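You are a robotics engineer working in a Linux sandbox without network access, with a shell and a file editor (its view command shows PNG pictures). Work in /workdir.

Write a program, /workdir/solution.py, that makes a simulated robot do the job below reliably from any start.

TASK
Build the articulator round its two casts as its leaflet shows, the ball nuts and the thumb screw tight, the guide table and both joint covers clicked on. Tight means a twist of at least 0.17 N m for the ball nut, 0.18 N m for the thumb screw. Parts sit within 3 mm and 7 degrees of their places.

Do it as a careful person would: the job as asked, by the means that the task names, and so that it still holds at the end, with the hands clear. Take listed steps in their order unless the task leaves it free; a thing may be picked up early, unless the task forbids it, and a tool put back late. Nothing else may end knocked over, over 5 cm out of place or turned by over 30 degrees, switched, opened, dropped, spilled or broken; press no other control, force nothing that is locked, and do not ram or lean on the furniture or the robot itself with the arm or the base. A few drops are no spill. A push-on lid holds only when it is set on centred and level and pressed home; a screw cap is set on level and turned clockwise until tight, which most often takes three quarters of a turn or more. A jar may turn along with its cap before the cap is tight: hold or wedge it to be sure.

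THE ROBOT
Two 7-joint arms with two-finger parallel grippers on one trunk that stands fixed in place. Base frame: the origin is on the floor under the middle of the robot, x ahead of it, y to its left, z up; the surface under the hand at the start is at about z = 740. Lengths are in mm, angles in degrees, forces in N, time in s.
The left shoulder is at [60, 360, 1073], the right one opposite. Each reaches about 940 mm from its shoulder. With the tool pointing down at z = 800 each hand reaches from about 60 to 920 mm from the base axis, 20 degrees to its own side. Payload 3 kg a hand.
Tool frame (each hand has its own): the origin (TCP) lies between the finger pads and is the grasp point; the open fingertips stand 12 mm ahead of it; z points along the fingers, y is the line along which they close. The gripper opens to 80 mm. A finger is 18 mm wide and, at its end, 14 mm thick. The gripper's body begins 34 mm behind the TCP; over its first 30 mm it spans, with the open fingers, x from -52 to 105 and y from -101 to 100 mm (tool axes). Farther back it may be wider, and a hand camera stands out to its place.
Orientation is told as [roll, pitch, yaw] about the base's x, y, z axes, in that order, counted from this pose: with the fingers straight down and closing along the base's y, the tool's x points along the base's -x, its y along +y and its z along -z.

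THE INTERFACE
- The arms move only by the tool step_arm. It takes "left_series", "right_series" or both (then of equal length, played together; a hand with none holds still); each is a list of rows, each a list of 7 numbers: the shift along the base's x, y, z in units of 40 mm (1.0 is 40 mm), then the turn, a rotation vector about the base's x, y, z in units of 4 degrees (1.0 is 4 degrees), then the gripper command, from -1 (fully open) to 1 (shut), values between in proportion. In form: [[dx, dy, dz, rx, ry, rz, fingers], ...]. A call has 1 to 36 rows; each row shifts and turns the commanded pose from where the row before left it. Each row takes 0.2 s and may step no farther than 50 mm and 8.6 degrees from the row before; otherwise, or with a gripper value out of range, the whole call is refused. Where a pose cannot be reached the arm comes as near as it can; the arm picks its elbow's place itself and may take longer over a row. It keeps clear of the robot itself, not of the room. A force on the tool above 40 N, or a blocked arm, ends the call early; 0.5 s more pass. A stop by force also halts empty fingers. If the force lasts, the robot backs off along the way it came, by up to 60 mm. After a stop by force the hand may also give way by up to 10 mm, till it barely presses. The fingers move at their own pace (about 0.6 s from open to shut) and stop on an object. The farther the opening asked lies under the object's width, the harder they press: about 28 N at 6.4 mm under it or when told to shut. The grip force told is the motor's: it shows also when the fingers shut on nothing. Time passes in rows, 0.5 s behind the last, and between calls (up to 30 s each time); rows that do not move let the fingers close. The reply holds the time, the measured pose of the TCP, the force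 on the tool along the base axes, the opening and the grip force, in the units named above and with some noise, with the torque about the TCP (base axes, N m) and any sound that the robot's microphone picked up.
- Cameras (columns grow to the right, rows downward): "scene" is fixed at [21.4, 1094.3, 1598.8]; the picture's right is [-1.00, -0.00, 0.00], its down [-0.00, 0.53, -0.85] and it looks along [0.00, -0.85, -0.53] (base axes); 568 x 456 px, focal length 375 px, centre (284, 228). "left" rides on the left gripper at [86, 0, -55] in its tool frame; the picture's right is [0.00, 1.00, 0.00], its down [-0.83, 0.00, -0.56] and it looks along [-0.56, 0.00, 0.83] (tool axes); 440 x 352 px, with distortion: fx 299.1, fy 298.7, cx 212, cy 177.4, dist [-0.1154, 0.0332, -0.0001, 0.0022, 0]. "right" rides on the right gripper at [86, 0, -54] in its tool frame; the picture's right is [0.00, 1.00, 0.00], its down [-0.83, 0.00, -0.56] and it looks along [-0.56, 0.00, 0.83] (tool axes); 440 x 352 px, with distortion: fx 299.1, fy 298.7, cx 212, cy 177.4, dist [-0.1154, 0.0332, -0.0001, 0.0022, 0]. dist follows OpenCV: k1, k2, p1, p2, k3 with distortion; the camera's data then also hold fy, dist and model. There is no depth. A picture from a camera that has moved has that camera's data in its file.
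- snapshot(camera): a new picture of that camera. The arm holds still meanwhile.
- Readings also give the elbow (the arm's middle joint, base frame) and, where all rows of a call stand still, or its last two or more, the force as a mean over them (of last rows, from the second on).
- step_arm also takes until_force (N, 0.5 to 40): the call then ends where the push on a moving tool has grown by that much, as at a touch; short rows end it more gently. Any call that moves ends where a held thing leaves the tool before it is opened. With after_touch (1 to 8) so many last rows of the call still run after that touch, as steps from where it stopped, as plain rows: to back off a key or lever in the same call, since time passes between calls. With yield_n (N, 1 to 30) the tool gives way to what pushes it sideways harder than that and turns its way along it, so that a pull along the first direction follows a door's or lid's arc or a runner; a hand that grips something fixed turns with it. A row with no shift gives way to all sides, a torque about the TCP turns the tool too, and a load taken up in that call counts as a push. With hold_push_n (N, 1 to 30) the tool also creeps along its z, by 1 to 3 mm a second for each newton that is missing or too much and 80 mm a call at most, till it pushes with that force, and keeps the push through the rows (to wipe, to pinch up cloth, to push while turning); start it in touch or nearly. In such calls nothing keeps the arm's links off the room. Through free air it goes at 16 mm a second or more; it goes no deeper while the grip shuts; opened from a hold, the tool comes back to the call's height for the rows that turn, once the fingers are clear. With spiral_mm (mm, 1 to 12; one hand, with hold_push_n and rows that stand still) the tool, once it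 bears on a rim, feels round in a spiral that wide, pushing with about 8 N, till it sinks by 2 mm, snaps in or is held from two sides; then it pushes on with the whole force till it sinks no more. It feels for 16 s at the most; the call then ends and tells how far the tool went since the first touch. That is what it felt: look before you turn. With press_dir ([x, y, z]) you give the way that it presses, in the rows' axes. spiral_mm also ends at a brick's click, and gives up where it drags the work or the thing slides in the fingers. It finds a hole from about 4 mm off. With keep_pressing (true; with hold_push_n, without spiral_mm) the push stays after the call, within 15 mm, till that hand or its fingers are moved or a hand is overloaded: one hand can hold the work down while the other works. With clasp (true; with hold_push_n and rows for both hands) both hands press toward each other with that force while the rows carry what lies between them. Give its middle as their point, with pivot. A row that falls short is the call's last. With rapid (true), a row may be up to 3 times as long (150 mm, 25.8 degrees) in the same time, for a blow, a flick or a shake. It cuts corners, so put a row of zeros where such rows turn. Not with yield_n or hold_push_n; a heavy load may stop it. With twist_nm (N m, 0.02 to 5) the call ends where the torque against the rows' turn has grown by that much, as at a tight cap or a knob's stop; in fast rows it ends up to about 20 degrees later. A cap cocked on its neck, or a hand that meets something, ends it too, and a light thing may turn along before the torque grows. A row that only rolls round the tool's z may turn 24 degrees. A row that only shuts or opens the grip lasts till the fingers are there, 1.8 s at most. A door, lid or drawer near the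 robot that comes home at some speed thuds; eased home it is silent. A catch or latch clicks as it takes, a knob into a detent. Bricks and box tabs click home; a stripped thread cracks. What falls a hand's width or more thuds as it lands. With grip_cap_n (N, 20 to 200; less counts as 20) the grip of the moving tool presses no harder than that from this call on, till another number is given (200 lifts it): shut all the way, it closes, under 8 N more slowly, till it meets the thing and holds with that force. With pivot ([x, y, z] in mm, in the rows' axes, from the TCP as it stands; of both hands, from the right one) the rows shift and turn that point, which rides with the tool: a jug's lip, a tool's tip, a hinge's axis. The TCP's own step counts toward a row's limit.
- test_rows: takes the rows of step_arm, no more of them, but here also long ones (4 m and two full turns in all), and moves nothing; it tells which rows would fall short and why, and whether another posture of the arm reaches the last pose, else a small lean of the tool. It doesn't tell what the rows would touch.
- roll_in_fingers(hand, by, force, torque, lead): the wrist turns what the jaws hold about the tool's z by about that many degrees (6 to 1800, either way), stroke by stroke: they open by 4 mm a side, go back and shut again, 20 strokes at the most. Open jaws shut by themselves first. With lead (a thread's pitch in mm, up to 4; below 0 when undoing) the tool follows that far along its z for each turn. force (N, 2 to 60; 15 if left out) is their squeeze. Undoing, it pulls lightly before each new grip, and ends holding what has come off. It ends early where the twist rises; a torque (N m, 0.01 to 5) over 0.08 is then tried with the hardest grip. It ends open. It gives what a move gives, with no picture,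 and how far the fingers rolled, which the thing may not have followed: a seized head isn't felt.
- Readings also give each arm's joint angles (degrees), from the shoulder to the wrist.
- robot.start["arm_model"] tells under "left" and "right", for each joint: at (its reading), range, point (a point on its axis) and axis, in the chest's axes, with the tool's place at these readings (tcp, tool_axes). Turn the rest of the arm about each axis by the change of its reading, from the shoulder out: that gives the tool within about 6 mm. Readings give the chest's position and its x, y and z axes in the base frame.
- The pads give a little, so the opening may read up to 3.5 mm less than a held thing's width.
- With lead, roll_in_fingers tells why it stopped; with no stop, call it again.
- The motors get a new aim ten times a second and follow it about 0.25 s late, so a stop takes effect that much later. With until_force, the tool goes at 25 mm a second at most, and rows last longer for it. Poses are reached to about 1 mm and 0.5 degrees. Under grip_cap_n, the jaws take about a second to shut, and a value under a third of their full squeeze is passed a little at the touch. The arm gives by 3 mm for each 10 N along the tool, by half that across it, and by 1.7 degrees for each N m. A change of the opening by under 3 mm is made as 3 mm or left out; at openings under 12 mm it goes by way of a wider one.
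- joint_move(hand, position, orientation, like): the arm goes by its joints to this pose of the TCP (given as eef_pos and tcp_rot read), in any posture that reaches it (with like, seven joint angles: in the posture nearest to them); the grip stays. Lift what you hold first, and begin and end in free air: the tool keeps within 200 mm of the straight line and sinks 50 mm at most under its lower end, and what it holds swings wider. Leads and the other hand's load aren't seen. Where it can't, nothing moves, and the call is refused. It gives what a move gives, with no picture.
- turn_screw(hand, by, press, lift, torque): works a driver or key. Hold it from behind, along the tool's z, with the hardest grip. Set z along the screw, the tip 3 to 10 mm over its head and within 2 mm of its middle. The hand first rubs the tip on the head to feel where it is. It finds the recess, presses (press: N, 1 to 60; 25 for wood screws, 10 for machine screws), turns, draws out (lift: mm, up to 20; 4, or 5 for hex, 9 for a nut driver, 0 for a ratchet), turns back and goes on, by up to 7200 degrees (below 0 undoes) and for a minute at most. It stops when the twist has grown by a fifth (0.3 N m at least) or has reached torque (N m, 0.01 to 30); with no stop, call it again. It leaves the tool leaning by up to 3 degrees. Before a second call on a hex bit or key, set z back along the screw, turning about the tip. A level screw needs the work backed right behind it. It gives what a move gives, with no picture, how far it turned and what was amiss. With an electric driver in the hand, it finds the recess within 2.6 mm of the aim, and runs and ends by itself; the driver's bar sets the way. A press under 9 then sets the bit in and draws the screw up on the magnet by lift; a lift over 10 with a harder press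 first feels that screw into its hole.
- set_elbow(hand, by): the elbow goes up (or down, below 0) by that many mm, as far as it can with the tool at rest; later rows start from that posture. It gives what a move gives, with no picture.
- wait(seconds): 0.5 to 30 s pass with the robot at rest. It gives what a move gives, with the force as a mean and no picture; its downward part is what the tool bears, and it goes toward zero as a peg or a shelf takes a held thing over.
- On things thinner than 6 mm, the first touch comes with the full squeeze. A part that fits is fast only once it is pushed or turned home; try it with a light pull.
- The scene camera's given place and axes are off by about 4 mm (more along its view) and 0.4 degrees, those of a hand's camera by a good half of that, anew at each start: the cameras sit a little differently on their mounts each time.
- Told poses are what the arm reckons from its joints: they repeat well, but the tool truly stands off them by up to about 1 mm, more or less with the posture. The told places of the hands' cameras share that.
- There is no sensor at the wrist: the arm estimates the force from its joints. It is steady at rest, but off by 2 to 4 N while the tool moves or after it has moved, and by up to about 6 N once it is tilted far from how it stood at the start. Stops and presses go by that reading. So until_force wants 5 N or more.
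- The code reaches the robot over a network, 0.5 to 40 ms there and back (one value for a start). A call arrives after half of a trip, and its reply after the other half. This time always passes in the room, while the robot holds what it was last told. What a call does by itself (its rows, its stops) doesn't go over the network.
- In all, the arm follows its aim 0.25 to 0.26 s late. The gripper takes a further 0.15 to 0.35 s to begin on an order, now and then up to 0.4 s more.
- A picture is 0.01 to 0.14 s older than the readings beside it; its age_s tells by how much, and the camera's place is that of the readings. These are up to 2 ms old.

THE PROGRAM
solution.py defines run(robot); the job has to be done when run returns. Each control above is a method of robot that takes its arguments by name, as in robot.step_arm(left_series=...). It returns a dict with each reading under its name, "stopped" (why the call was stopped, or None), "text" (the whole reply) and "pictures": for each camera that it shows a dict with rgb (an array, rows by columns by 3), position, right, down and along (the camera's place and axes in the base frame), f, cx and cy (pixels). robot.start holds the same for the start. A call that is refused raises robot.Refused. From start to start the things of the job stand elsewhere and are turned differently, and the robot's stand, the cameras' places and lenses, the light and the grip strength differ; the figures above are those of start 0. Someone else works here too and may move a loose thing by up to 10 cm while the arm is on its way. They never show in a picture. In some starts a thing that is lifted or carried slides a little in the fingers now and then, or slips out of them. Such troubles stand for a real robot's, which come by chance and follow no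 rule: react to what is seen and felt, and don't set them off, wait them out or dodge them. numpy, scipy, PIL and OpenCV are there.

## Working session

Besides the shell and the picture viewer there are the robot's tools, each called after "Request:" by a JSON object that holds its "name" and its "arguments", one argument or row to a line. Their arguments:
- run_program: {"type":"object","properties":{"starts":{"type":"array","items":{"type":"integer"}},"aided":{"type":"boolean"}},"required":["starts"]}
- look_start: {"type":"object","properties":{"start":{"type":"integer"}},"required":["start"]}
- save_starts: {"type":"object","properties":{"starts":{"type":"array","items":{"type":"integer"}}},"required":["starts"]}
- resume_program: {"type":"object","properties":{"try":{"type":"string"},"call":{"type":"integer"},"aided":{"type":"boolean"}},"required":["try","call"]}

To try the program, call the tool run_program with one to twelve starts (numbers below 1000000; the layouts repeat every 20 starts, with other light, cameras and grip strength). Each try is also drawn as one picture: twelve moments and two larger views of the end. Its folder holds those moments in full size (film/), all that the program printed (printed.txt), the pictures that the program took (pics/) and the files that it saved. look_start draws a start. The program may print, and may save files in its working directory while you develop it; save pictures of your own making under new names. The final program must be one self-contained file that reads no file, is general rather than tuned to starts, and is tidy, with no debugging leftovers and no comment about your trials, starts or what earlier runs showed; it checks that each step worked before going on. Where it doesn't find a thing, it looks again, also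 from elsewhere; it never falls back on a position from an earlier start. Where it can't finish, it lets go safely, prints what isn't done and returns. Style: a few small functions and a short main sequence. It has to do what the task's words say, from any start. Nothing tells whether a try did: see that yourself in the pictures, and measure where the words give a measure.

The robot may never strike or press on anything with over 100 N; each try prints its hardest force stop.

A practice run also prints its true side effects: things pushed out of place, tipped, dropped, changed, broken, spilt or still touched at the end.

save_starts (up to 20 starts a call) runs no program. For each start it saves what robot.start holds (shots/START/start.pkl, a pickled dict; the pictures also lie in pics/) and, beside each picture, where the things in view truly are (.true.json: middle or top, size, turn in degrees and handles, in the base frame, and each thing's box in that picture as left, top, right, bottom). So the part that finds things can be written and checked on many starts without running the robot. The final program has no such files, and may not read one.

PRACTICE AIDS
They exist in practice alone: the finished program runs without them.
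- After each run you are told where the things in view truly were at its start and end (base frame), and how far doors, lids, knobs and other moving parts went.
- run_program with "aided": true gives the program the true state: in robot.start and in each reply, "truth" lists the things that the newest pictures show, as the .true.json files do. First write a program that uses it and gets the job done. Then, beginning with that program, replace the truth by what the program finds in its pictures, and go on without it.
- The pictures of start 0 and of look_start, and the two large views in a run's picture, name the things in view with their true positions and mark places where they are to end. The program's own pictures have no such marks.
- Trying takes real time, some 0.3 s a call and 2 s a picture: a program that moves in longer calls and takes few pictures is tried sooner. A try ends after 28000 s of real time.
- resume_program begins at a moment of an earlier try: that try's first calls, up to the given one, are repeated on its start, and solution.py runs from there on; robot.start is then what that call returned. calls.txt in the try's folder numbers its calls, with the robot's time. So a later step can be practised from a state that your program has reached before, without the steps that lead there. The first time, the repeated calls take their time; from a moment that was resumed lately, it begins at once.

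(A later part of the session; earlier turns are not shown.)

```bash
cd /workdir; grep -v "  find" runs/030_start16/log.txt | cut -c1-900
```

```text
[0 0s p0] ==== None real 0
[0 0s p0] relocate
[38 56s p18] ==== blue plate real 118
[42 95s p20]   frame right 0.68 [ 615.5 -165.3  740. ] yaw -88.9 tilt 0.0 TRUE d[-0.2  0.5  0. ] yaw -0 tilt 0
[42 95s p20]   pick right lean 0 at [-0.   0.  13.5] room 10.2 78
[44 101s p21]   recheck1 c0.55 [ 371.8 -295.7  740. ] yaw 124.6 tilt 0.0 TRUE d[ 0.2 -0.3 -0. ] yaw 0 tilt 0
[46 104s p22]   recheck2 c0.00 [ 371.8 -295.7  740. ] yaw 124.6 tilt 0.0 TRUE d[-48.8 -86.3  -0. ] yaw -2 tilt 0
[46 104s p22] !! Blue plate: the blue plate is not where it lay.
[46 104s p22] free_hands
[49 107s p22] relocate
[65 131s p30]   frame right 0.71 [ 615.1 -165.1  740. ] yaw -88.9 tilt 0.0 TRUE d[0.3 0.2 0. ] yaw -0 tilt 0
[65 131s p30]   pick right lean 0 at [ 0.  -0.  13.5] room 10.2 78
[67 135s p31]   recheck1 c0.68 [ 322.9 -382.7  740. ] yaw 123.4 tilt 0.0 TRUE d[ 0.1  0.7 -0. ] yaw -0 tilt 0
[69 139s p32]   recheck2 c0.40 [ 322.8 -382.5  740. ] yaw 123.2 tilt 0.0 TRUE d[ 0.2  0.5 -0. ] yaw -0 tilt 0
[71 140s p33]   picked w 57.0 28.2 off [-0.3 -0.   0.2] yaw -0.4 tilt 0.1
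[73 144s p34]   regard 0.60 was 0.59 d [ 0.3 -0.1 -0.2] [ 0. -0. -0.]  w 57.0 TRUE d[0.3 0.4 0.4] yaw -0 tilt 0
[75 148s p34]   down [ 0.9  0.5 -0.4] F [-0.7 -0.6 -1.1]
[82 158s p36]   frame right 0.70 [ 615.4 -165.3  740. ] yaw -88.9 tilt 0.0 TRUE d[-0.1  0.4  0. ] yaw -0 tilt 0
[82 158s p36]   verify c0.70 [-0.2  0.1 -0. ] yaw 0.4 tilt 0.0 TRUE d[0.6 0.3 0. ] yaw -0 tilt 0
[82 158s p36] ==== guide table real 175
[82 158s p36]   pick right lean 0 at [ 0.   0.  22.5] room 10.0 50
[84 162s p37]   recheck1 c0.76 [ 657.9 -333.   740. ] yaw 11.4 tilt 0.0 TRUE d[ 0.1 -0.  -0.3] yaw 0 tilt 0
[86 165s p38]   recheck2 c0.47 [ 657.9 -333.   740. ] yaw 11.4 tilt 0.0 TRUE d[ 0.1 -0.  -0.3] yaw 0 tilt 0
[88 167s p39]   picked w 28.6 28.0 off [0.  0.  0.6] yaw 0.0 tilt 0.0
[90 170s p40]   regard 0.45 was 0.37 d [-0.8 -0.   0.6] [ 0.   1.9 -0. ]  w 28.6 TRUE d[ 0.5  0.4 -0.1] yaw 0 tilt 0
[92 174s p40]   down [0.6 0.2 0.3] F [ 1.3 -0.7 -3. ]
[95 177s p40]    # heard: snap
[95 177s p40]   clicked F [-4.9 -1.2 17.8]
[102 187s p42]   frame right 0.67 [ 616.1 -165.1  740. ] yaw -88.8 tilt 0.0 TRUE d[-0.7  0.2  0. ] yaw -0 tilt 0
[102 187s p42]   verify c0.75 [ 0.3 -1.3 -1.3] yaw -14.0 tilt 3.1 TRUE d[-0.1 -0.4  0.7] yaw 0 tilt 0
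[102 187s p42] ==== lower cast real 196
[102 187s p42]   pick right lean 0 at [ 0.  -0.8 19. ] room 10.2 80
[104 192s p43]   recheck1 c0.43 [ 562.2 -331.   740. ] yaw -91.3 tilt 0.0 TRUE d[ 0.7 -0.1  0.2] yaw 0 tilt 0
[106 195s p44]   recheck2 c0.33 [ 562.3 -331.   740. ] yaw -91.5 tilt 0.0 TRUE d[ 0.6 -0.   0.3] yaw 1 tilt 0
[108 198s p45]   picked w 58.3 28.0 off [-0.3 -0.3 -0.1] yaw -0.2 tilt 0.1
[110 201s p46]   regard 0.62 was 0.61 d [-0.3  0.1  0.5] [ 0.   0.2 -0. ]  w 58.3 TRUE d[-0.1 -0.4 -0.3] yaw 1 tilt 0
[112 205s p46]   down [0.1 0.3 0. ] F [ 0.7 -0.1 -2.1]
[119 215s p48]   frame right 0.68 [ 615.7 -165.1  740. ] yaw -88.9 tilt 0.0 TRUE d[-0.3  0.3  0. ] yaw -0 tilt 0
[119 215s p48]   verify c0.50 [-0.4 -0.2 -0. ] yaw 0.4 tilt 0.0 TRUE d[1.2 0.1 0.3] yaw 1 tilt 0
[119 215s p48] ==== wax bite real 218
[119 215s p48]   pick right lean 0 at [-24.8  12.   13. ] room 8.0 36
[121 219s p49]   recheck1 c0.76 [ 729.9 -311.   740. ] yaw -89.4 tilt 0.0 TRUE d[ 1.   0.  -0.3] yaw 0 tilt 0
[123 222s p50]   recheck2 c0.62 [ 729.8 -310.9  740. ] yaw -89.2 tilt 0.0 TRUE d[ 1.2 -0.1 -0.3] yaw 0 tilt 0
[125 225s p51]   picked w 16.3 17.1 off [-0.1 -0.2  0.4] yaw 0.7 tilt 0.0
[127 229s p52]   regard 0.69 was 0.67 d [-0.1 -0.1  0.4] [0.  0.2 0. ]  w 16.3 TRUE d[0.9 0.1 0.2] yaw -0 tilt 0
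[129 233s p52]   down [ 0.1  0.7 -0.2] F [0.1 0.8 0.3]
[136 243s p54]   frame right 0.66 [ 616.1 -165.1  740. ] yaw -88.8 tilt 0.0 TRUE d[-0.8  0.3  0. ] yaw -0 tilt 0
[136 243s p54]   verify c0.63 [-0.5 -0.1 -0. ] yaw 0.4 tilt 0.0 TRUE d[ 0.6  1.1 -0.3] yaw -0 tilt 0
[136 243s p54] ==== upper cast real 241
[136 243s p54]   pick right lean 0 at [-0.  0. 36.] room 10.2 76
[138 247s p55]   recheck1 c0.56 [ 392.5 -191.3  739.5] yaw 149.1 tilt 0.0 TRUE d[ 0.  -0.5  0.4] yaw -0 tilt 0
[140 251s p56]   recheck2 c0.29 [ 392.5 -191.4  739.5] yaw 149.1 tilt 0.0 TRUE d[ 0.  -0.3  0.4] yaw -0 tilt 0
[142 252s p57]   picked w 55.4 27.8 off [-0.1 -0.  -0.1] yaw 0.2 tilt 0.3
[144 257s p58]   regard 0.44 was 0.38 d [ 0.6 -0.1 -0.8] [0.  0.6 0. ]  w 55.4 TRUE d[ 0.9 -0.5  0.2] yaw -0 tilt 0
[146 262s p58]   down [-0.  -0.9 -0.7] F [ 1.6  0.9 -2.1]
[153 272s p60]   frame right 0.67 [ 615.9 -165.   740. ] yaw -88.8 tilt 0.0 TRUE d[-0.6  0.2  0. ] yaw -0 tilt 0
[153 272s p60]   verify c0.63 [ 0.9  0.2 -0. ] yaw -0.1 tilt 0.0 TRUE d[ 0.9 -0.9 -0.5] yaw -0 tilt 0
[153 272s p60] ==== red plate real 267
[153 272s p60]   pick right lean 0 at [-0.  -0.  13.5] room 10.2 78
[155 276s p61]   recheck1 c0.58 [ 482.5 -447.   740. ] yaw 157.3 tilt 0.0 TRUE d[0.5 0.  0.7] yaw -0 tilt 0
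[157 280s p62]   recheck2 c0.40 [ 482.5 -447.   740. ] yaw 157.5 tilt 0.0 TRUE d[ 0.5 -0.   0.7] yaw -0 tilt 0
[159 281s p63]   picked w 56.8 28.6 off [ 0.2 -0.   0.8] yaw 0.5 tilt 0.2
[161 286s p64]   regard 0.68 was 0.65 d [ 0.2 -0.  -0.4] [0. 1. 0.]  w 56.8 TRUE d[ 0.7 -0.8 -0.1] yaw -0 tilt 0
[163 290s p64]   down [-0.4 -0.4 -0.1] F [ 0.   0.1 -1.4]
[170 300s p66]   frame right 0.68 [ 615.7 -165.2  740. ] yaw -88.8 tilt 0.0 TRUE d[-0.3  0.4  0. ] yaw -0 tilt 0
[170 300s p66]   verify c0.68 [ 0.6 -0.2 -0. ] yaw -0.3 tilt 0.0 TRUE d[ 0.3 -0.8  0.3] yaw -0 tilt 0
[170 300s p66]   stack yaws [0, 1, 0, 0, 0]
[170 300s p66] ==== pillar real 293
[170 300s p66]   pick right lean 0 at [-0. -0. 64.] room 10.0 37
[172 305s p67]   recheck1 c0.34 [ 717.2 -387.5  766. ] yaw -0.2 tilt 0.0 TRUE d[0.8 0.5 0.2] yaw 0 tilt 0
[174 308s p68]   recheck2 c0.33 [ 717.2 -387.4  766. ] yaw -0.2 tilt 0.0 TRUE d[0.8 0.4 0.1] yaw 0 tilt 0
[176 310s p69]   picked w 17.2 28.0 off [ 0.2  0.  -0.1] yaw 0.0 tilt 0.0
[178 313s p70]   regard 0.59 was 0.42 d [ 3.2 -0.5 -2. ] [ 0. -2.  0.]  w 17.2 TRUE d[ 0.7 -0.1  0. ] yaw 0 tilt 1
[180 320s p70]   down [ 0.1 -0.1 -0.4] F [ 1.3  0.7 -0.9]
[187 329s p72]   frame right 0.67 [ 615.9 -165.3  740. ] yaw -88.8 tilt 0.0 TRUE d[-0.5  0.5  0. ] yaw -0 tilt 0
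[187 329s p72]   verify c0.52 [-0.   0.6 -0. ] yaw -2.3 tilt 0.0 TRUE d[0.3 0.1 0.2] yaw 0 tilt 0
[187 329s p72] ==== pillar real 320
[187 329s p72]   pick right lean 0 at [-0.  0. 64.] room 10.0 37
[189 334s p73]   recheck1 c0.32 [ 716.5 -437.5  766. ] yaw 3.1 tilt 0.0 TRUE d[0.5 0.5 0.1] yaw 0 tilt 0
[191 338s p74]   recheck2 c0.37 [ 716.3 -437.6  766. ] yaw 3.1 tilt 0.0 TRUE d[0.7 0.6 0.1] yaw 0 tilt 0
[193 339s p75]   picked w 17.4 28.2 off [-0.1  0.  -0.1] yaw 0.0 tilt 0.0
[195 342s p76]   regard 0.58 was 0.52 d [ 1.4  0.2 -0.8] [-0. -1. -0.]  w 17.4 TRUE d[-0.4  0.5 -0.6] yaw 0 tilt 1
[197 348s p76]   down [ 0.2 -0.3 -0.1] F [-0.2 -0.3 -1.1]
[204 358s p78]   frame right 0.69 [ 616.1 -165.2  740. ] yaw -88.8 tilt 0.0 TRUE d[-0.7  0.4  0. ] yaw -0 tilt 0
[204 358s p78]   verify c0.55 [ 0.3 -0.5 -0. ] yaw -10.1 tilt 0.0 TRUE d[-0.2 -0.   0.2] yaw 0 tilt 0
[204 358s p78] ==== crossbar real 349
[204 358s p78]   pick right lean 0 at [30.  -0.  13.5] room 6.0 34
[206 368s p79]   recheck1 c0.73 [669.7  -5.9 740. ] yaw 89.9 tilt 0.0 TRUE d[0.3 0.9 0.1] yaw 0 tilt 0
[208 371s p80]   recheck2 c0.61 [669.7  -5.9 740. ] yaw 89.9 tilt 0.0 TRUE d[0.3 0.9 0.1] yaw 0 tilt 0
[210 372s p81]   picked w 21.8 27.6 off [ 0.3 -0.1 -0.1] yaw 0.2 tilt 0.2
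[212 375s p82]   regard 0.64 was 0.56 d [ 0.1 -0.1  0.1] [ 0.  -0.8 -0. ]  w 21.8 TRUE d[-0.   1.3 -0.2] yaw -0 tilt 0
[214 380s p82]   down [ 0.1 -0.5 -0.2] F [-0.6 -0.6 -2.3]
[221 390s p84]   frame right 0.67 [ 615.9 -165.1  740. ] yaw -88.8 tilt 0.0 TRUE d[-0.5  0.3  0. ] yaw -0 tilt 0
[221 390s p84]   verify c0.62 [-1.  -0.1 -0. ] yaw 0.2 tilt 0.0 TRUE d[0.1 0.8 0.1] yaw -0 tilt 0
[221 390s p84] ==== ball nut real 382
[221 390s p84]   pick right lean 0 at [-0.  0. 15.] room 10.0 45
[223 395s p85]   recheck1 c0.52 [ 469.6 -226.4  740. ] yaw -6.6 tilt 0.0 TRUE d[0.4 0.4 0.3] yaw 0 tilt 0
[225 398s p86]   recheck2 c0.47 [ 469.6 -226.1  740. ] yaw -6.6 tilt 0.0 TRUE d[0.4 0.1 0.3] yaw 0 tilt 0
[227 400s p87]   picked w 23.8 28.2 off [ 0.1 -0.   0. ] yaw 0.0 tilt 0.0
[229 403s p88]   regard 0.60 was 0.56 d [-0.2  0.   0. ] [-0.  -1.2  0. ]  w 23.5 TRUE d[ 0.1 -0.1  0.8] yaw 0 tilt 0
[231 407s p88]   down [-0.  0.  0.] F [-0.7 -1.4 -2. ]
[318 512s p88]   thread 129:0.07(z-0.7 F5) R 399:0.11 R 669:0.15 R 674:0.06 939:0.06 R 1209:0.18 R 1214:0.05 1479:0.10 R 1749:0.07 R 1950:0.05 1960:0.07 1970:0.03 1980:0.07 1990:0.12(z-0.8 F11) 2000:0.11 2010:0.04 2019:0.04 R 2029:0.06(z-0.7 F12) 2039:0.08 2049:0.03 2059:0.11 2069:0.08 2079:0.06(z-0.9 F12) 2089:0.14 2099:0.05 2109:-0.01 2119:0.12 2129:0.11(z-1.0 F9) 2139:0.01 2149:0.18 2154:0.21 2159:0.10 2169:0.29(z-1.3 F11) 2174:0.31 2179:0.41(z-1.4 F8)
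[325 522s p90]   frame right 0.68 [ 616.3 -164.6  740. ] yaw -89.3 tilt 0.0 TRUE d[ 0.1 -0.3  0. ] yaw 0 tilt 0
[325 522s p90]   verify c0.36 [ 0.2 -0.2 -0. ] yaw -0.2 tilt 0.0 TRUE d[ 0.4 -0.1  0.3] yaw 0 tilt 0
[325 522s p90]   stack yaws [0, 0, 0, 0, 0]
[325 522s p90] ==== ball nut real 692
[325 522s p90]   pick right lean 0 at [ 0.  0. 15.] room 10.0 45
[327 526s p91]   recheck1 c0.52 [721.6  44.8 740. ] yaw -0.0 tilt 0.0 TRUE d[0.4 0.2 0.3] yaw 0 tilt 0
[329 530s p92]   recheck2 c0.46 [721.7  44.9 740. ] yaw -0.0 tilt 0.0 TRUE d[0.3 0.1 0.3] yaw 0 tilt 0
[331 531s p93]   picked w 24.2 28.2 off [-0.1 -0.   0.2] yaw 0.0 tilt 0.0
[333 535s p94]   regard 0.58 was 0.56 d [ 0.7 -0.2 -1. ] [-0.   4.2  0. ]  w 24.2 TRUE d[-0.2 -0.3  0.4] yaw 0 tilt 0
[336 540s p94]   down [ 0.3 -0.2  0.6] F [1.2 0.8 0.1]
[467 686s p94]   thread 138:0.16(z-0.0 F7) R 143:0.13 408:0.05 R 678:0.01(z-0.4 F6) R 948:0.14 R 1218:0.14 R 1488:0.15 R 1493:0.03 1758:0.03 R 1950:0.15 1955:0.18 1960:0.12 1970:0.12 1980:0.06(z-0.5 F11) 1990:0.10 2000:0.08 2010:0.00 2020:0.07 2028:0.06(z-0.9 F10) R 2038:-0.02 2048:0.03 2058:0.11 2068:0.01(z-1.3 F12) 2078:0.03 2088:0.03 2098:0.00 2108:0.10 2118:0.05(z-1.6 F11) 2128:0.12 2138:0.11 2148:0.20 2153:0.15 2158:0.10(z-1.9 F9) 2168:0.07 R 2178:-0.14 R 2188:0.12(z-2.3 F9) R 2198:0.12 R 2208:0.16 R 2213:0.14 R 2223:0.05 2233:0.22 2238:0.34(z-1.1 F10) 2243:0.38(z-1.2 F10)
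[474 697s p96]   frame right 0.69 [ 614.3 -164.3  740. ] yaw -90.2 tilt 0.0 TRUE d[0.  0.3 0. ] yaw 0 tilt 0
[474 697s p96]   verify c0.53 [ 0.1 -0.1 -0. ] yaw 0.0 tilt 0.0 TRUE d[-0.1  0.5  0.3] yaw 0 tilt 0
[474 697s p96]   stack yaws [0, 0, 0, 0, 0]
[474 697s p96] ==== upper frame real 1128
[474 697s p96]   pick right lean 0 at [ 0.  18.  13.5] room 10.0 62
[476 700s p97]   recheck1 c0.69 [553.6 -10.  740. ] yaw -90.1 tilt 0.0 TRUE d[1.3 0.  0.2] yaw 0 tilt 0
[478 704s p98]   recheck2 c0.44 [553.6 -10.2 740. ] yaw -90.0 tilt 0.0 TRUE d[1.3 0.2 0.2] yaw -0 tilt 0
[480 705s p99]   picked w 42.0 27.9 off [1.1 0.1 0.1] yaw 0.1 tilt 0.2
[482 708s p100]   regard 0.52 was 0.45 d [0.3 0.2 0.3] [ 0.  -0.5  0. ]  w 42.0 TRUE d[-0.3  0.2  0.7] yaw 0 tilt 0
[484 713s p100]   down [ 0.4 -0.5 -0. ] F [-1.7  0.7 -3.2]
[491 723s p102]   frame right 0.65 [ 614.4 -164.3  740. ] yaw -90.1 tilt 0.0 TRUE d[-0.1  0.3  0. ] yaw 0 tilt 0
[491 723s p102]   verify c0.60 [ 0.2 -0.4 -0. ] yaw -0.1 tilt 0.0 TRUE d[-0.6 -0.7 -0.2] yaw 0 tilt 0
[491 723s p102]   stack yaws [0, 0, 0, 0, 0]
[491 723s p102] ==== incisal pin real 1153
[491 723s p102]   pick right lean 0 at [ -0.   0. 114.] room 10.0 35
[493 727s p103]   recheck1 c0.48 [ 714.4 -484.7  744. ] yaw -0.8 tilt 0.0 TRUE d[ 0.6 -1.3  0.4] yaw 0 tilt 1
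[495 730s p104]   recheck2 c0.31 [ 714.4 -484.9  744. ] yaw -0.8 tilt 0.0 TRUE d[ 0.6 -1.1  0.4] yaw 0 tilt 1
[497 731s p105]   picked w 14.3 27.9 off [-0.2  0.   0.3] yaw 0.0 tilt 0.0
[499 735s p106]   regard 0.52 was 0.32 d [ 1.4 -0.2 -0.2] [  0.  -12.5   0. ] ADOPTED w 14.3 TRUE d[ 0.6 -0.2 -0.4] yaw 0 tilt 1
[501 742s p106]   down [ 0.4  0.2 -4.5] F [-0.1 -2.8 -2.6]
[508 752s p108]   frame right 0.59 [ 614.2 -164.5  740. ] yaw -90.3 tilt 0.0 TRUE d[0.1 0.5 0. ] yaw 0 tilt 0
[508 752s p108]   verify c0.01 [-0.5 -0.1  0. ] yaw 1.6 tilt 0.0 TRUE d[ -61.3 -177.8  -80.6] yaw 0 tilt 87
[508 752s p108] !! Incisal pin: it does not sit in its place.
[508 752s p108] free_hands
[511 755s p108] relocate
[564 863s p134]   frame left 0.62 [ 615.1 -164.4  740. ] yaw -90.1 tilt 0.0 TRUE d[-0.8  0.4  0. ] yaw 0 tilt 0
[564 863s p134]   pick right lean -90 at [ 0.  8. 70.] room 10.0 26
[567 873s p135]   recheck1 c0.47 [ 462.6 -284.5  743.7] yaw 17.4 tilt 88.0 TRUE d[ 0.7 -0.6  0.2] yaw 0 tilt 87
[569 876s p136]   recheck2 c0.17 [ 462.7 -284.5  743.7] yaw 17.3 tilt 88.0 TRUE d[ 0.6 -0.6  0.2] yaw 0 tilt 87
[571 877s p137]   picked w 4.8 28.6 off [-0.   0.  -0.1] yaw 0.0 tilt 0.0
[571 877s p137] hand_over
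[574 886s p138]   regard 0.64 was 0.58 d [ 0.7 -0.1  2.8] [ 0.  -4.7  0. ]  w 4.8 TRUE d[ 0.3  0.3 -0.4] yaw 0 tilt 45
[586 912s p141]   regard 0.64 was 0.47 d [ 1.5  0.1 -0.5] [-0.  -1.3 -0. ]  w 14.1 TRUE d[ 0.5  0.2 -0.4] yaw 0 tilt 0
[588 918s p141]   down [ 0.4 -0.8  1.4] F [-0.6  0.1  1.7]
[595 928s p143]   frame left 0.60 [ 614.8 -164.8  740. ] yaw -90.0 tilt 0.0 TRUE d[-0.5  0.8  0. ] yaw 0 tilt 0
[595 928s p143]   verify c0.62 [ 1.7 -0.4  0. ] yaw 9.1 tilt 0.0 TRUE d[ 0.2 -0.2  0.4] yaw 0 tilt 1
[595 928s p143] ==== thumb screw real 1347
[595 928s p143]   pick right lean 180 at [0. 0. 4.] room 10.0 26
[598 938s p144]   recheck1 c0.49 [ 630.2 -450.4  776. ] yaw 105.1 tilt 180.0 TRUE d[0.8 0.4 0.4] yaw 0 tilt 180
[600 941s p145]   recheck2 c0.31 [ 630.5 -450.3  776. ] yaw 40.4 tilt 180.0 TRUE d[0.5 0.3 0.4] yaw 0 tilt 180
[602 943s p146]   picked w 4.8 28.1 off [ 0.   0.  -0.5] yaw 0.0 tilt 0.0
[602 943s p146] hand_over
[605 952s p147]   regard 0.46 was 0.44 d [ 1.  -0.1 -0.8] [ 0.  -1.5  0. ]  w 4.8 TRUE d[-0.2 -0.5  0.4] yaw 0 tilt 90
[617 981s p150]   regard 0.60 was 0.56 d [-1.3 -0.1  0.9] [ 0.  -1.5 -0. ]  w 26.4 TRUE d[-0.5 -0.2 -1.1] yaw 0 tilt 0
[619 986s p150]   down [1.1 0.1 0.4] F [-0.3 -0.2  1.3]
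[711 1095s p150]   thread 133:0.13(z-0.1 F7) R 403:-0.06 R 673:0.18 R 678:0.18 683:0.13 943:0.06 R 1213:0.18(z-0.8 F6) R 1218:0.15 1223:0.14 1483:-0.01 R 1753:0.07 R 1950:0.11 1960:0.01 1970:0.20(z-0.5 F9) 1975:0.19 1980:0.21 1985:0.19 1990:0.19 1995:0.14(z-0.6 F10) 2005:0.07 2015:0.13 2023:0.14 R 2033:0.06(z-0.6 F12) 2043:0.07 2053:0.05 2063:0.12 2073:0.16 2078:0.09(z-0.5 F10) 2088:0.04 2098:0.01 2108:0.07 2118:0.08 2128:0.08(z-0.4 F11) 2138:0.11 2148:0.05 2158:0.03 2168:0.25 2173:0.27(z-0.4 F11) 2178:0.32 2183:0.32(z-0.4 F10)
[718 1105s p152]   frame left 0.56 [ 614.8 -164.7  740. ] yaw -90.0 tilt 0.0 TRUE d[-0.5  0.7  0. ] yaw -0 tilt 0
[718 1105s p152]   verify c0.48 [-0.2  0.8 -0. ] yaw 1.5 tilt 0.0 TRUE d[ 1.2 -0.3 -0.8] yaw 0 tilt 0
[718 1105s p152]   stack yaws [-1, -2, -3, -4, -7]
[718 1105s p152] ==== joint cover real 1818
[718 1105s p152]   pick left lean 0 at [-0.  -0.  14.5] room 10.0 44
[720 1112s p153]   recheck1 c0.47 [384.7   7.4 740. ] yaw 0.6 tilt 0.0 TRUE d[-0.7  0.6  0.6] yaw 0 tilt 0
[722 1115s p154]   recheck2 c0.27 [384.7   7.2 740. ] yaw 0.6 tilt 0.0 TRUE d[-0.7  0.8  0.5] yaw 0 tilt 0
[724 1116s p155]   picked w 24.0 28.0 off [0.2 0.  0.2] yaw 0.0 tilt 0.0
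[726 1120s p156]   regard 0.55 was 0.51 d [-0.5 -0.1 -0.2] [0.  2.1 0. ]  w 24.0 TRUE d[-0.3  0.4 -0.2] yaw 0 tilt 0
[728 1124s p156]   down [ 0.1 -0.5  0. ] F [-2.  -0.3  0.7]
[732 1127s p156]    # heard: snap
[732 1127s p156]   clicked F [-6.   3.  17.1]
[739 1137s p158]   frame left 0.57 [ 614.9 -165.   740. ] yaw -90.1 tilt 0.0 TRUE d[-0.6  1.   0. ] yaw 0 tilt 0
[739 1137s p158]   verify c0.52 [-0.7 -0.4 -0. ] yaw -4.2 tilt 0.0 TRUE d[-1.   1.1  0.6] yaw 0 tilt 0
[739 1137s p158]   stack yaws [-1, -2, -3, -4, -6]
[739 1137s p158] ==== joint cover real 1864
[744 1151s p160]   frame right 0.53 [ 614.7 -164.7  740. ] yaw -90.3 tilt 0.0 TRUE d[-0.4  0.7  0. ] yaw 0 tilt 0
[744 1151s p160]   pick right lean 0 at [ 0.   0.  14.5] room 10.0 44
[746 1155s p161]   recheck1 c0.49 [618.4  91.9 740. ] yaw 1.5 tilt 0.0 TRUE d[  55.6 -200.9  115.6] yaw 0 tilt 0
[748 1158s p162]   recheck2 c0.27 [618.3  91.9 740. ] yaw 1.5 tilt 0.0 TRUE d[  55.7 -200.9  115.6] yaw 0 tilt 0
[750 1160s p163]   picked w 24.2 28.1 off [ 0.4 -0.   0.4] yaw 0.0 tilt 0.0
[752 1164s p164]   regard 0.54 was 0.42 d [-1.2 -0.   0.3] [-0.   1.1 -0. ]  w 24.2 TRUE d[ -1.  110.7 -15.7] yaw 0 tilt 0
[754 1168s p164]   down [ 0.8  0.7 -0.6] F [-1.  -0.8 -0.5]
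[758 1172s p164]    # heard: snap
[758 1172s p164]   clicked F [-7.   0.4 19.7]
[765 1181s p166]   frame right 0.55 [ 614.5 -164.8  740. ] yaw -90.2 tilt 0.0 TRUE d[-0.2 -0.3  0. ] yaw 0 tilt 0
[765 1181s p166]   verify c0.47 [-0.3  0.2 -0. ] yaw -1.6 tilt 0.0 TRUE d[ -0.3 110.    0.6] yaw 0 tilt 0
[765 1181s p166]   stack yaws [-1, -2, -3, -4, -6]
[766 1185s p166] !! The articulator is built.
[766 1185s p166] end real 1921
```

```bash
cd /workdir && grep -E "thread|frame (l|r)|find lower f" runs/030_start4/log.txt | tail -12 | cut -c1-1100; sed -n '/guide table real/,$p' runs/030_start24/log.txt | head -40 | cut -c1-200
```

```text
[191 347s p72]   frame right 0.53 [588.7 -52.3 740. ] yaw -93.7 tilt 0.0 TRUE d[ 0.6 -0.2 -0. ] yaw -0 tilt 0
[212 397s p78]   frame right 0.33 [587.9 -53.1 740. ] yaw -92.7 tilt 0.0 TRUE d[ 0.4 -2.3 -0. ] yaw 2 tilt 0
[326 538s p82]   thread 131:-0.07S(z-0.2 F0) R 141:-0.08 151:0.15 156:0.03 401:0.12(z-0.8 F5) R 671:-0.10 R 825:0.05S 835:0.04(z-0.6 F12) 845:-0.05 855:-0.15 928:0.06S 938:-0.12 R 948:0.02 958:-0.07 1208:0.06 R 1478:-0.08(z-0.6 F6) R 1748:-0.16 R 1950:0.07 1960:0.04(z-0.8 F13) 1970:0.08 1980:-0.02 1990:0.07 2000:-0.05 2010:-0.07(z-0.9 F10) 2018:-0.20 R 2028:-0.16 2038:0.04 2048:0.01(z-0.3 F11) 2058:0.00 2068:-0.11 2078:-0.01 2088:0.01 2098:-0.04(z-0.6 F11) 2108:0.08 2118:-0.05 2128:-0.09 2138:0.13 2148:-0.04(z-0.8 F12) 2158:0.07 2168:0.08 2178:-0.02 2188:0.07 2198:0.41(z-1.0 F10) 2203:0.10 2213:0.10 2223:0.03 2233:0.14 2243:0.51(z-1.3 F9)
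[333 548s p84]   frame right 0.14 [587.9 -53.1 740. ] yaw -92.7 tilt 0.0 TRUE d[-16.6  55.7  -0. ] yaw -38 tilt 0
[349 586s p90]   find lower frame 0.08 [483.  -26.1 740. ] yaw 15.4 tilt 0.0
[386 645s p108]   find lower frame 0.20 [674.2 412.4 740. ] yaw 90.5 tilt 0.0
[391 682s p110]   frame left 0.29 [674.8 412.8 740. ] yaw 90.1 tilt 0.0 TRUE d[-118.2 -409.8   -0. ] yaw 139 tilt 0
[448 770s p132]   find lower frame 0.14 [588.1 142.3 740. ] yaw 167.4 tilt 0.0
[488 854s p150]   find lower frame 0.14 [589.8 142.3 740. ] yaw 167.3 tilt 0.0
[528 937s p168]   find lower frame 0.14 [589.8 142.4 740. ] yaw 167.5 tilt 0.0
[568 1020s p186]   find lower frame 0.13 [547.6 159.6 740. ] yaw -91.0 tilt 0.0
[608 1102s p204]   find lower frame 0.15 [585.6 142.8 740. ] yaw 164.6 tilt 0.0
[59 120s p26] ==== guide table real 161
[64 134s p28]   frame left 0.62 [588.3 -52.5 740. ] yaw -93.9 tilt 0.0 TRUE d[ 0.  -0.1 -0. ] yaw -0 tilt 0
[64 134s p28]   pick left lean 0 at [ 0.   0.  22.5] room 10.0 50
[66 138s p29]   recheck1 c0.06 [691.9 188.  740. ] yaw -0.1 tilt 0.0 TRUE d[50.1 53.   3.7] yaw 0 tilt 62
[66 138s p29] !! Guide table: the guide table is not where it lay.
[66 138s p29] free_hands
[69 141s p29] relocate
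[81 160s p35]   find guide table 0.48 [741.4 241.  740. ] yaw -8.9 tilt 0.0
[85 169s p37]   frame left 0.59 [588.  -52.5 740. ] yaw -94.0 tilt 0.0 TRUE d[ 0.4 -0.  -0. ] yaw -0 tilt 0
[85 169s p37]   pick left lean 0 at [ 0.  -0.  22.5] room 10.0 50
[87 173s p38]   recheck1 c0.53 [740.9 241.5 740. ] yaw -8.9 tilt 0.0 TRUE d[ 3.1  1.5 -0.3] yaw 0 tilt 40
[89 176s p39]   recheck2 c0.25 [740.9 241.4 740. ] yaw -8.9 tilt 0.0 TRUE d[ 3.1  1.6 -0.3] yaw 0 tilt 40
[91 179s p39] !! Guide table: the fingers missed it.
[91 179s p39] free_hands
[94 182s p39] relocate
[102 196s p43]   find guide table 0.21 [799.1 148.8 740. ] yaw 3.8 tilt 0.0
[102 196s p43] put_aside
[102 196s p43] !! Guide table: no hand can get at it.
[102 196s p43] free_hands
[105 206s p43] relocate
[117 226s p49]   find guide table 0.25 [800.9 155.9 750. ] yaw -3.2 tilt 0.0
[117 226s p49] put_aside
[117 226s p49] !! Guide table: no hand can get at it.
[117 226s p49] free_hands
[120 236s p49] relocate
[132 256s p55]   find guide table 0.24 [800.7 156.3 750. ] yaw -2.6 tilt 0.0
[132 256s p55] put_aside
[132 256s p55] !! Guide table: no hand can get at it.
[132 256s p55] free_hands
[135 266s p55] relocate
[147 286s p61]   find guide table 0.24 [800.7 156.4 750. ] yaw -1.3 tilt 0.0
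[147 286s p61] ==== thumb screw real 272
[147 286s p61] put_aside
[147 286s p61]   pick left lean 180 at [0. 0. 4.] room 4.4 26
[149 297s p62]   recheck1 c0.34 [768.3 130.3 776. ] yaw 130.3 tilt 180.0 TRUE d[ 0.7 -0.3  0.5] yaw 0 tilt 180
[151 300s p63]   recheck2 c0.23 [768.5 130.3 776. ] yaw 35.8 tilt 180.0 TRUE d[ 0.5 -0.3  0.5] yaw 0 tilt 180
[154 302s p64]   picked w 4.6 32.2 off [-0.1 -0.  -0. ] yaw 0.0 tilt 0.0
[156 306s p65]   regard 0.42 was 0.26 d [ 2.6 -0.1 -1. ] [ 0.  -2.1 -0. ] ADOPTED w 4.6 TRUE d[-0.8  0.6 -0.1] yaw 0 tilt 180
[158 309s p65]   down [ 1.3 -0.4  1.6] F [ 3.5 -0.2  0.8]
[161 313s p65] put_aside
```

```bash
cd /workdir && ls && wc -l src/*.py dev/*.py
```

```text
dev
old
pics
runs
shots
solution.py
src
start0
tab.py
v
   242 src/10_geometry.py
   110 src/20_parts.py
    54 src/25_kinds.py
   148 src/30_vision.py
   164 src/35_search.py
   177 src/40_arm.py
    93 src/50_bench.py
   163 src/60_plan.py
    93 src/70_look.py
    98 src/75_carry.py
    78 src/77_fasten.py
   118 src/80_main.py
    15 dev/build.py
    15 dev/calall.py
     9 dev/data.py
    87 dev/exp1.py
    53 dev/exp10.py
    47 dev/exp11.py
    13 dev/exp12.py
    53 dev/exp13.py
    10 dev/exp14.py
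     7 dev/exp2.py
    20 dev/exp3.py
    20 dev/exp4.py
    11 dev/exp5.py
    11 dev/exp6.py
    13 dev/exp7.py
    41 dev/exp8.py
    24 dev/exp9.py
    76 dev/expbase.py
    25 dev/fing.py
    24 dev/geo.py
    90 dev/hooks.py
     5 dev/logv.py
    36 dev/m1.py
    18 dev/m2.py
    72 dev/m3.py
    21 dev/mosaic.py
    84 dev/shapefit.py
    14 dev/sheet.py
    22 dev/sv.py
    14 dev/t_all.py
    14 dev/t_chart.py
    17 dev/t_find.py
    12 dev/t_guess.py
     9 dev/t_hand.py
     8 dev/t_leaf.py
    16 dev/t_obs.py
    27 dev/t_plan.py
    32 dev/xlib.py
  2623 total
```

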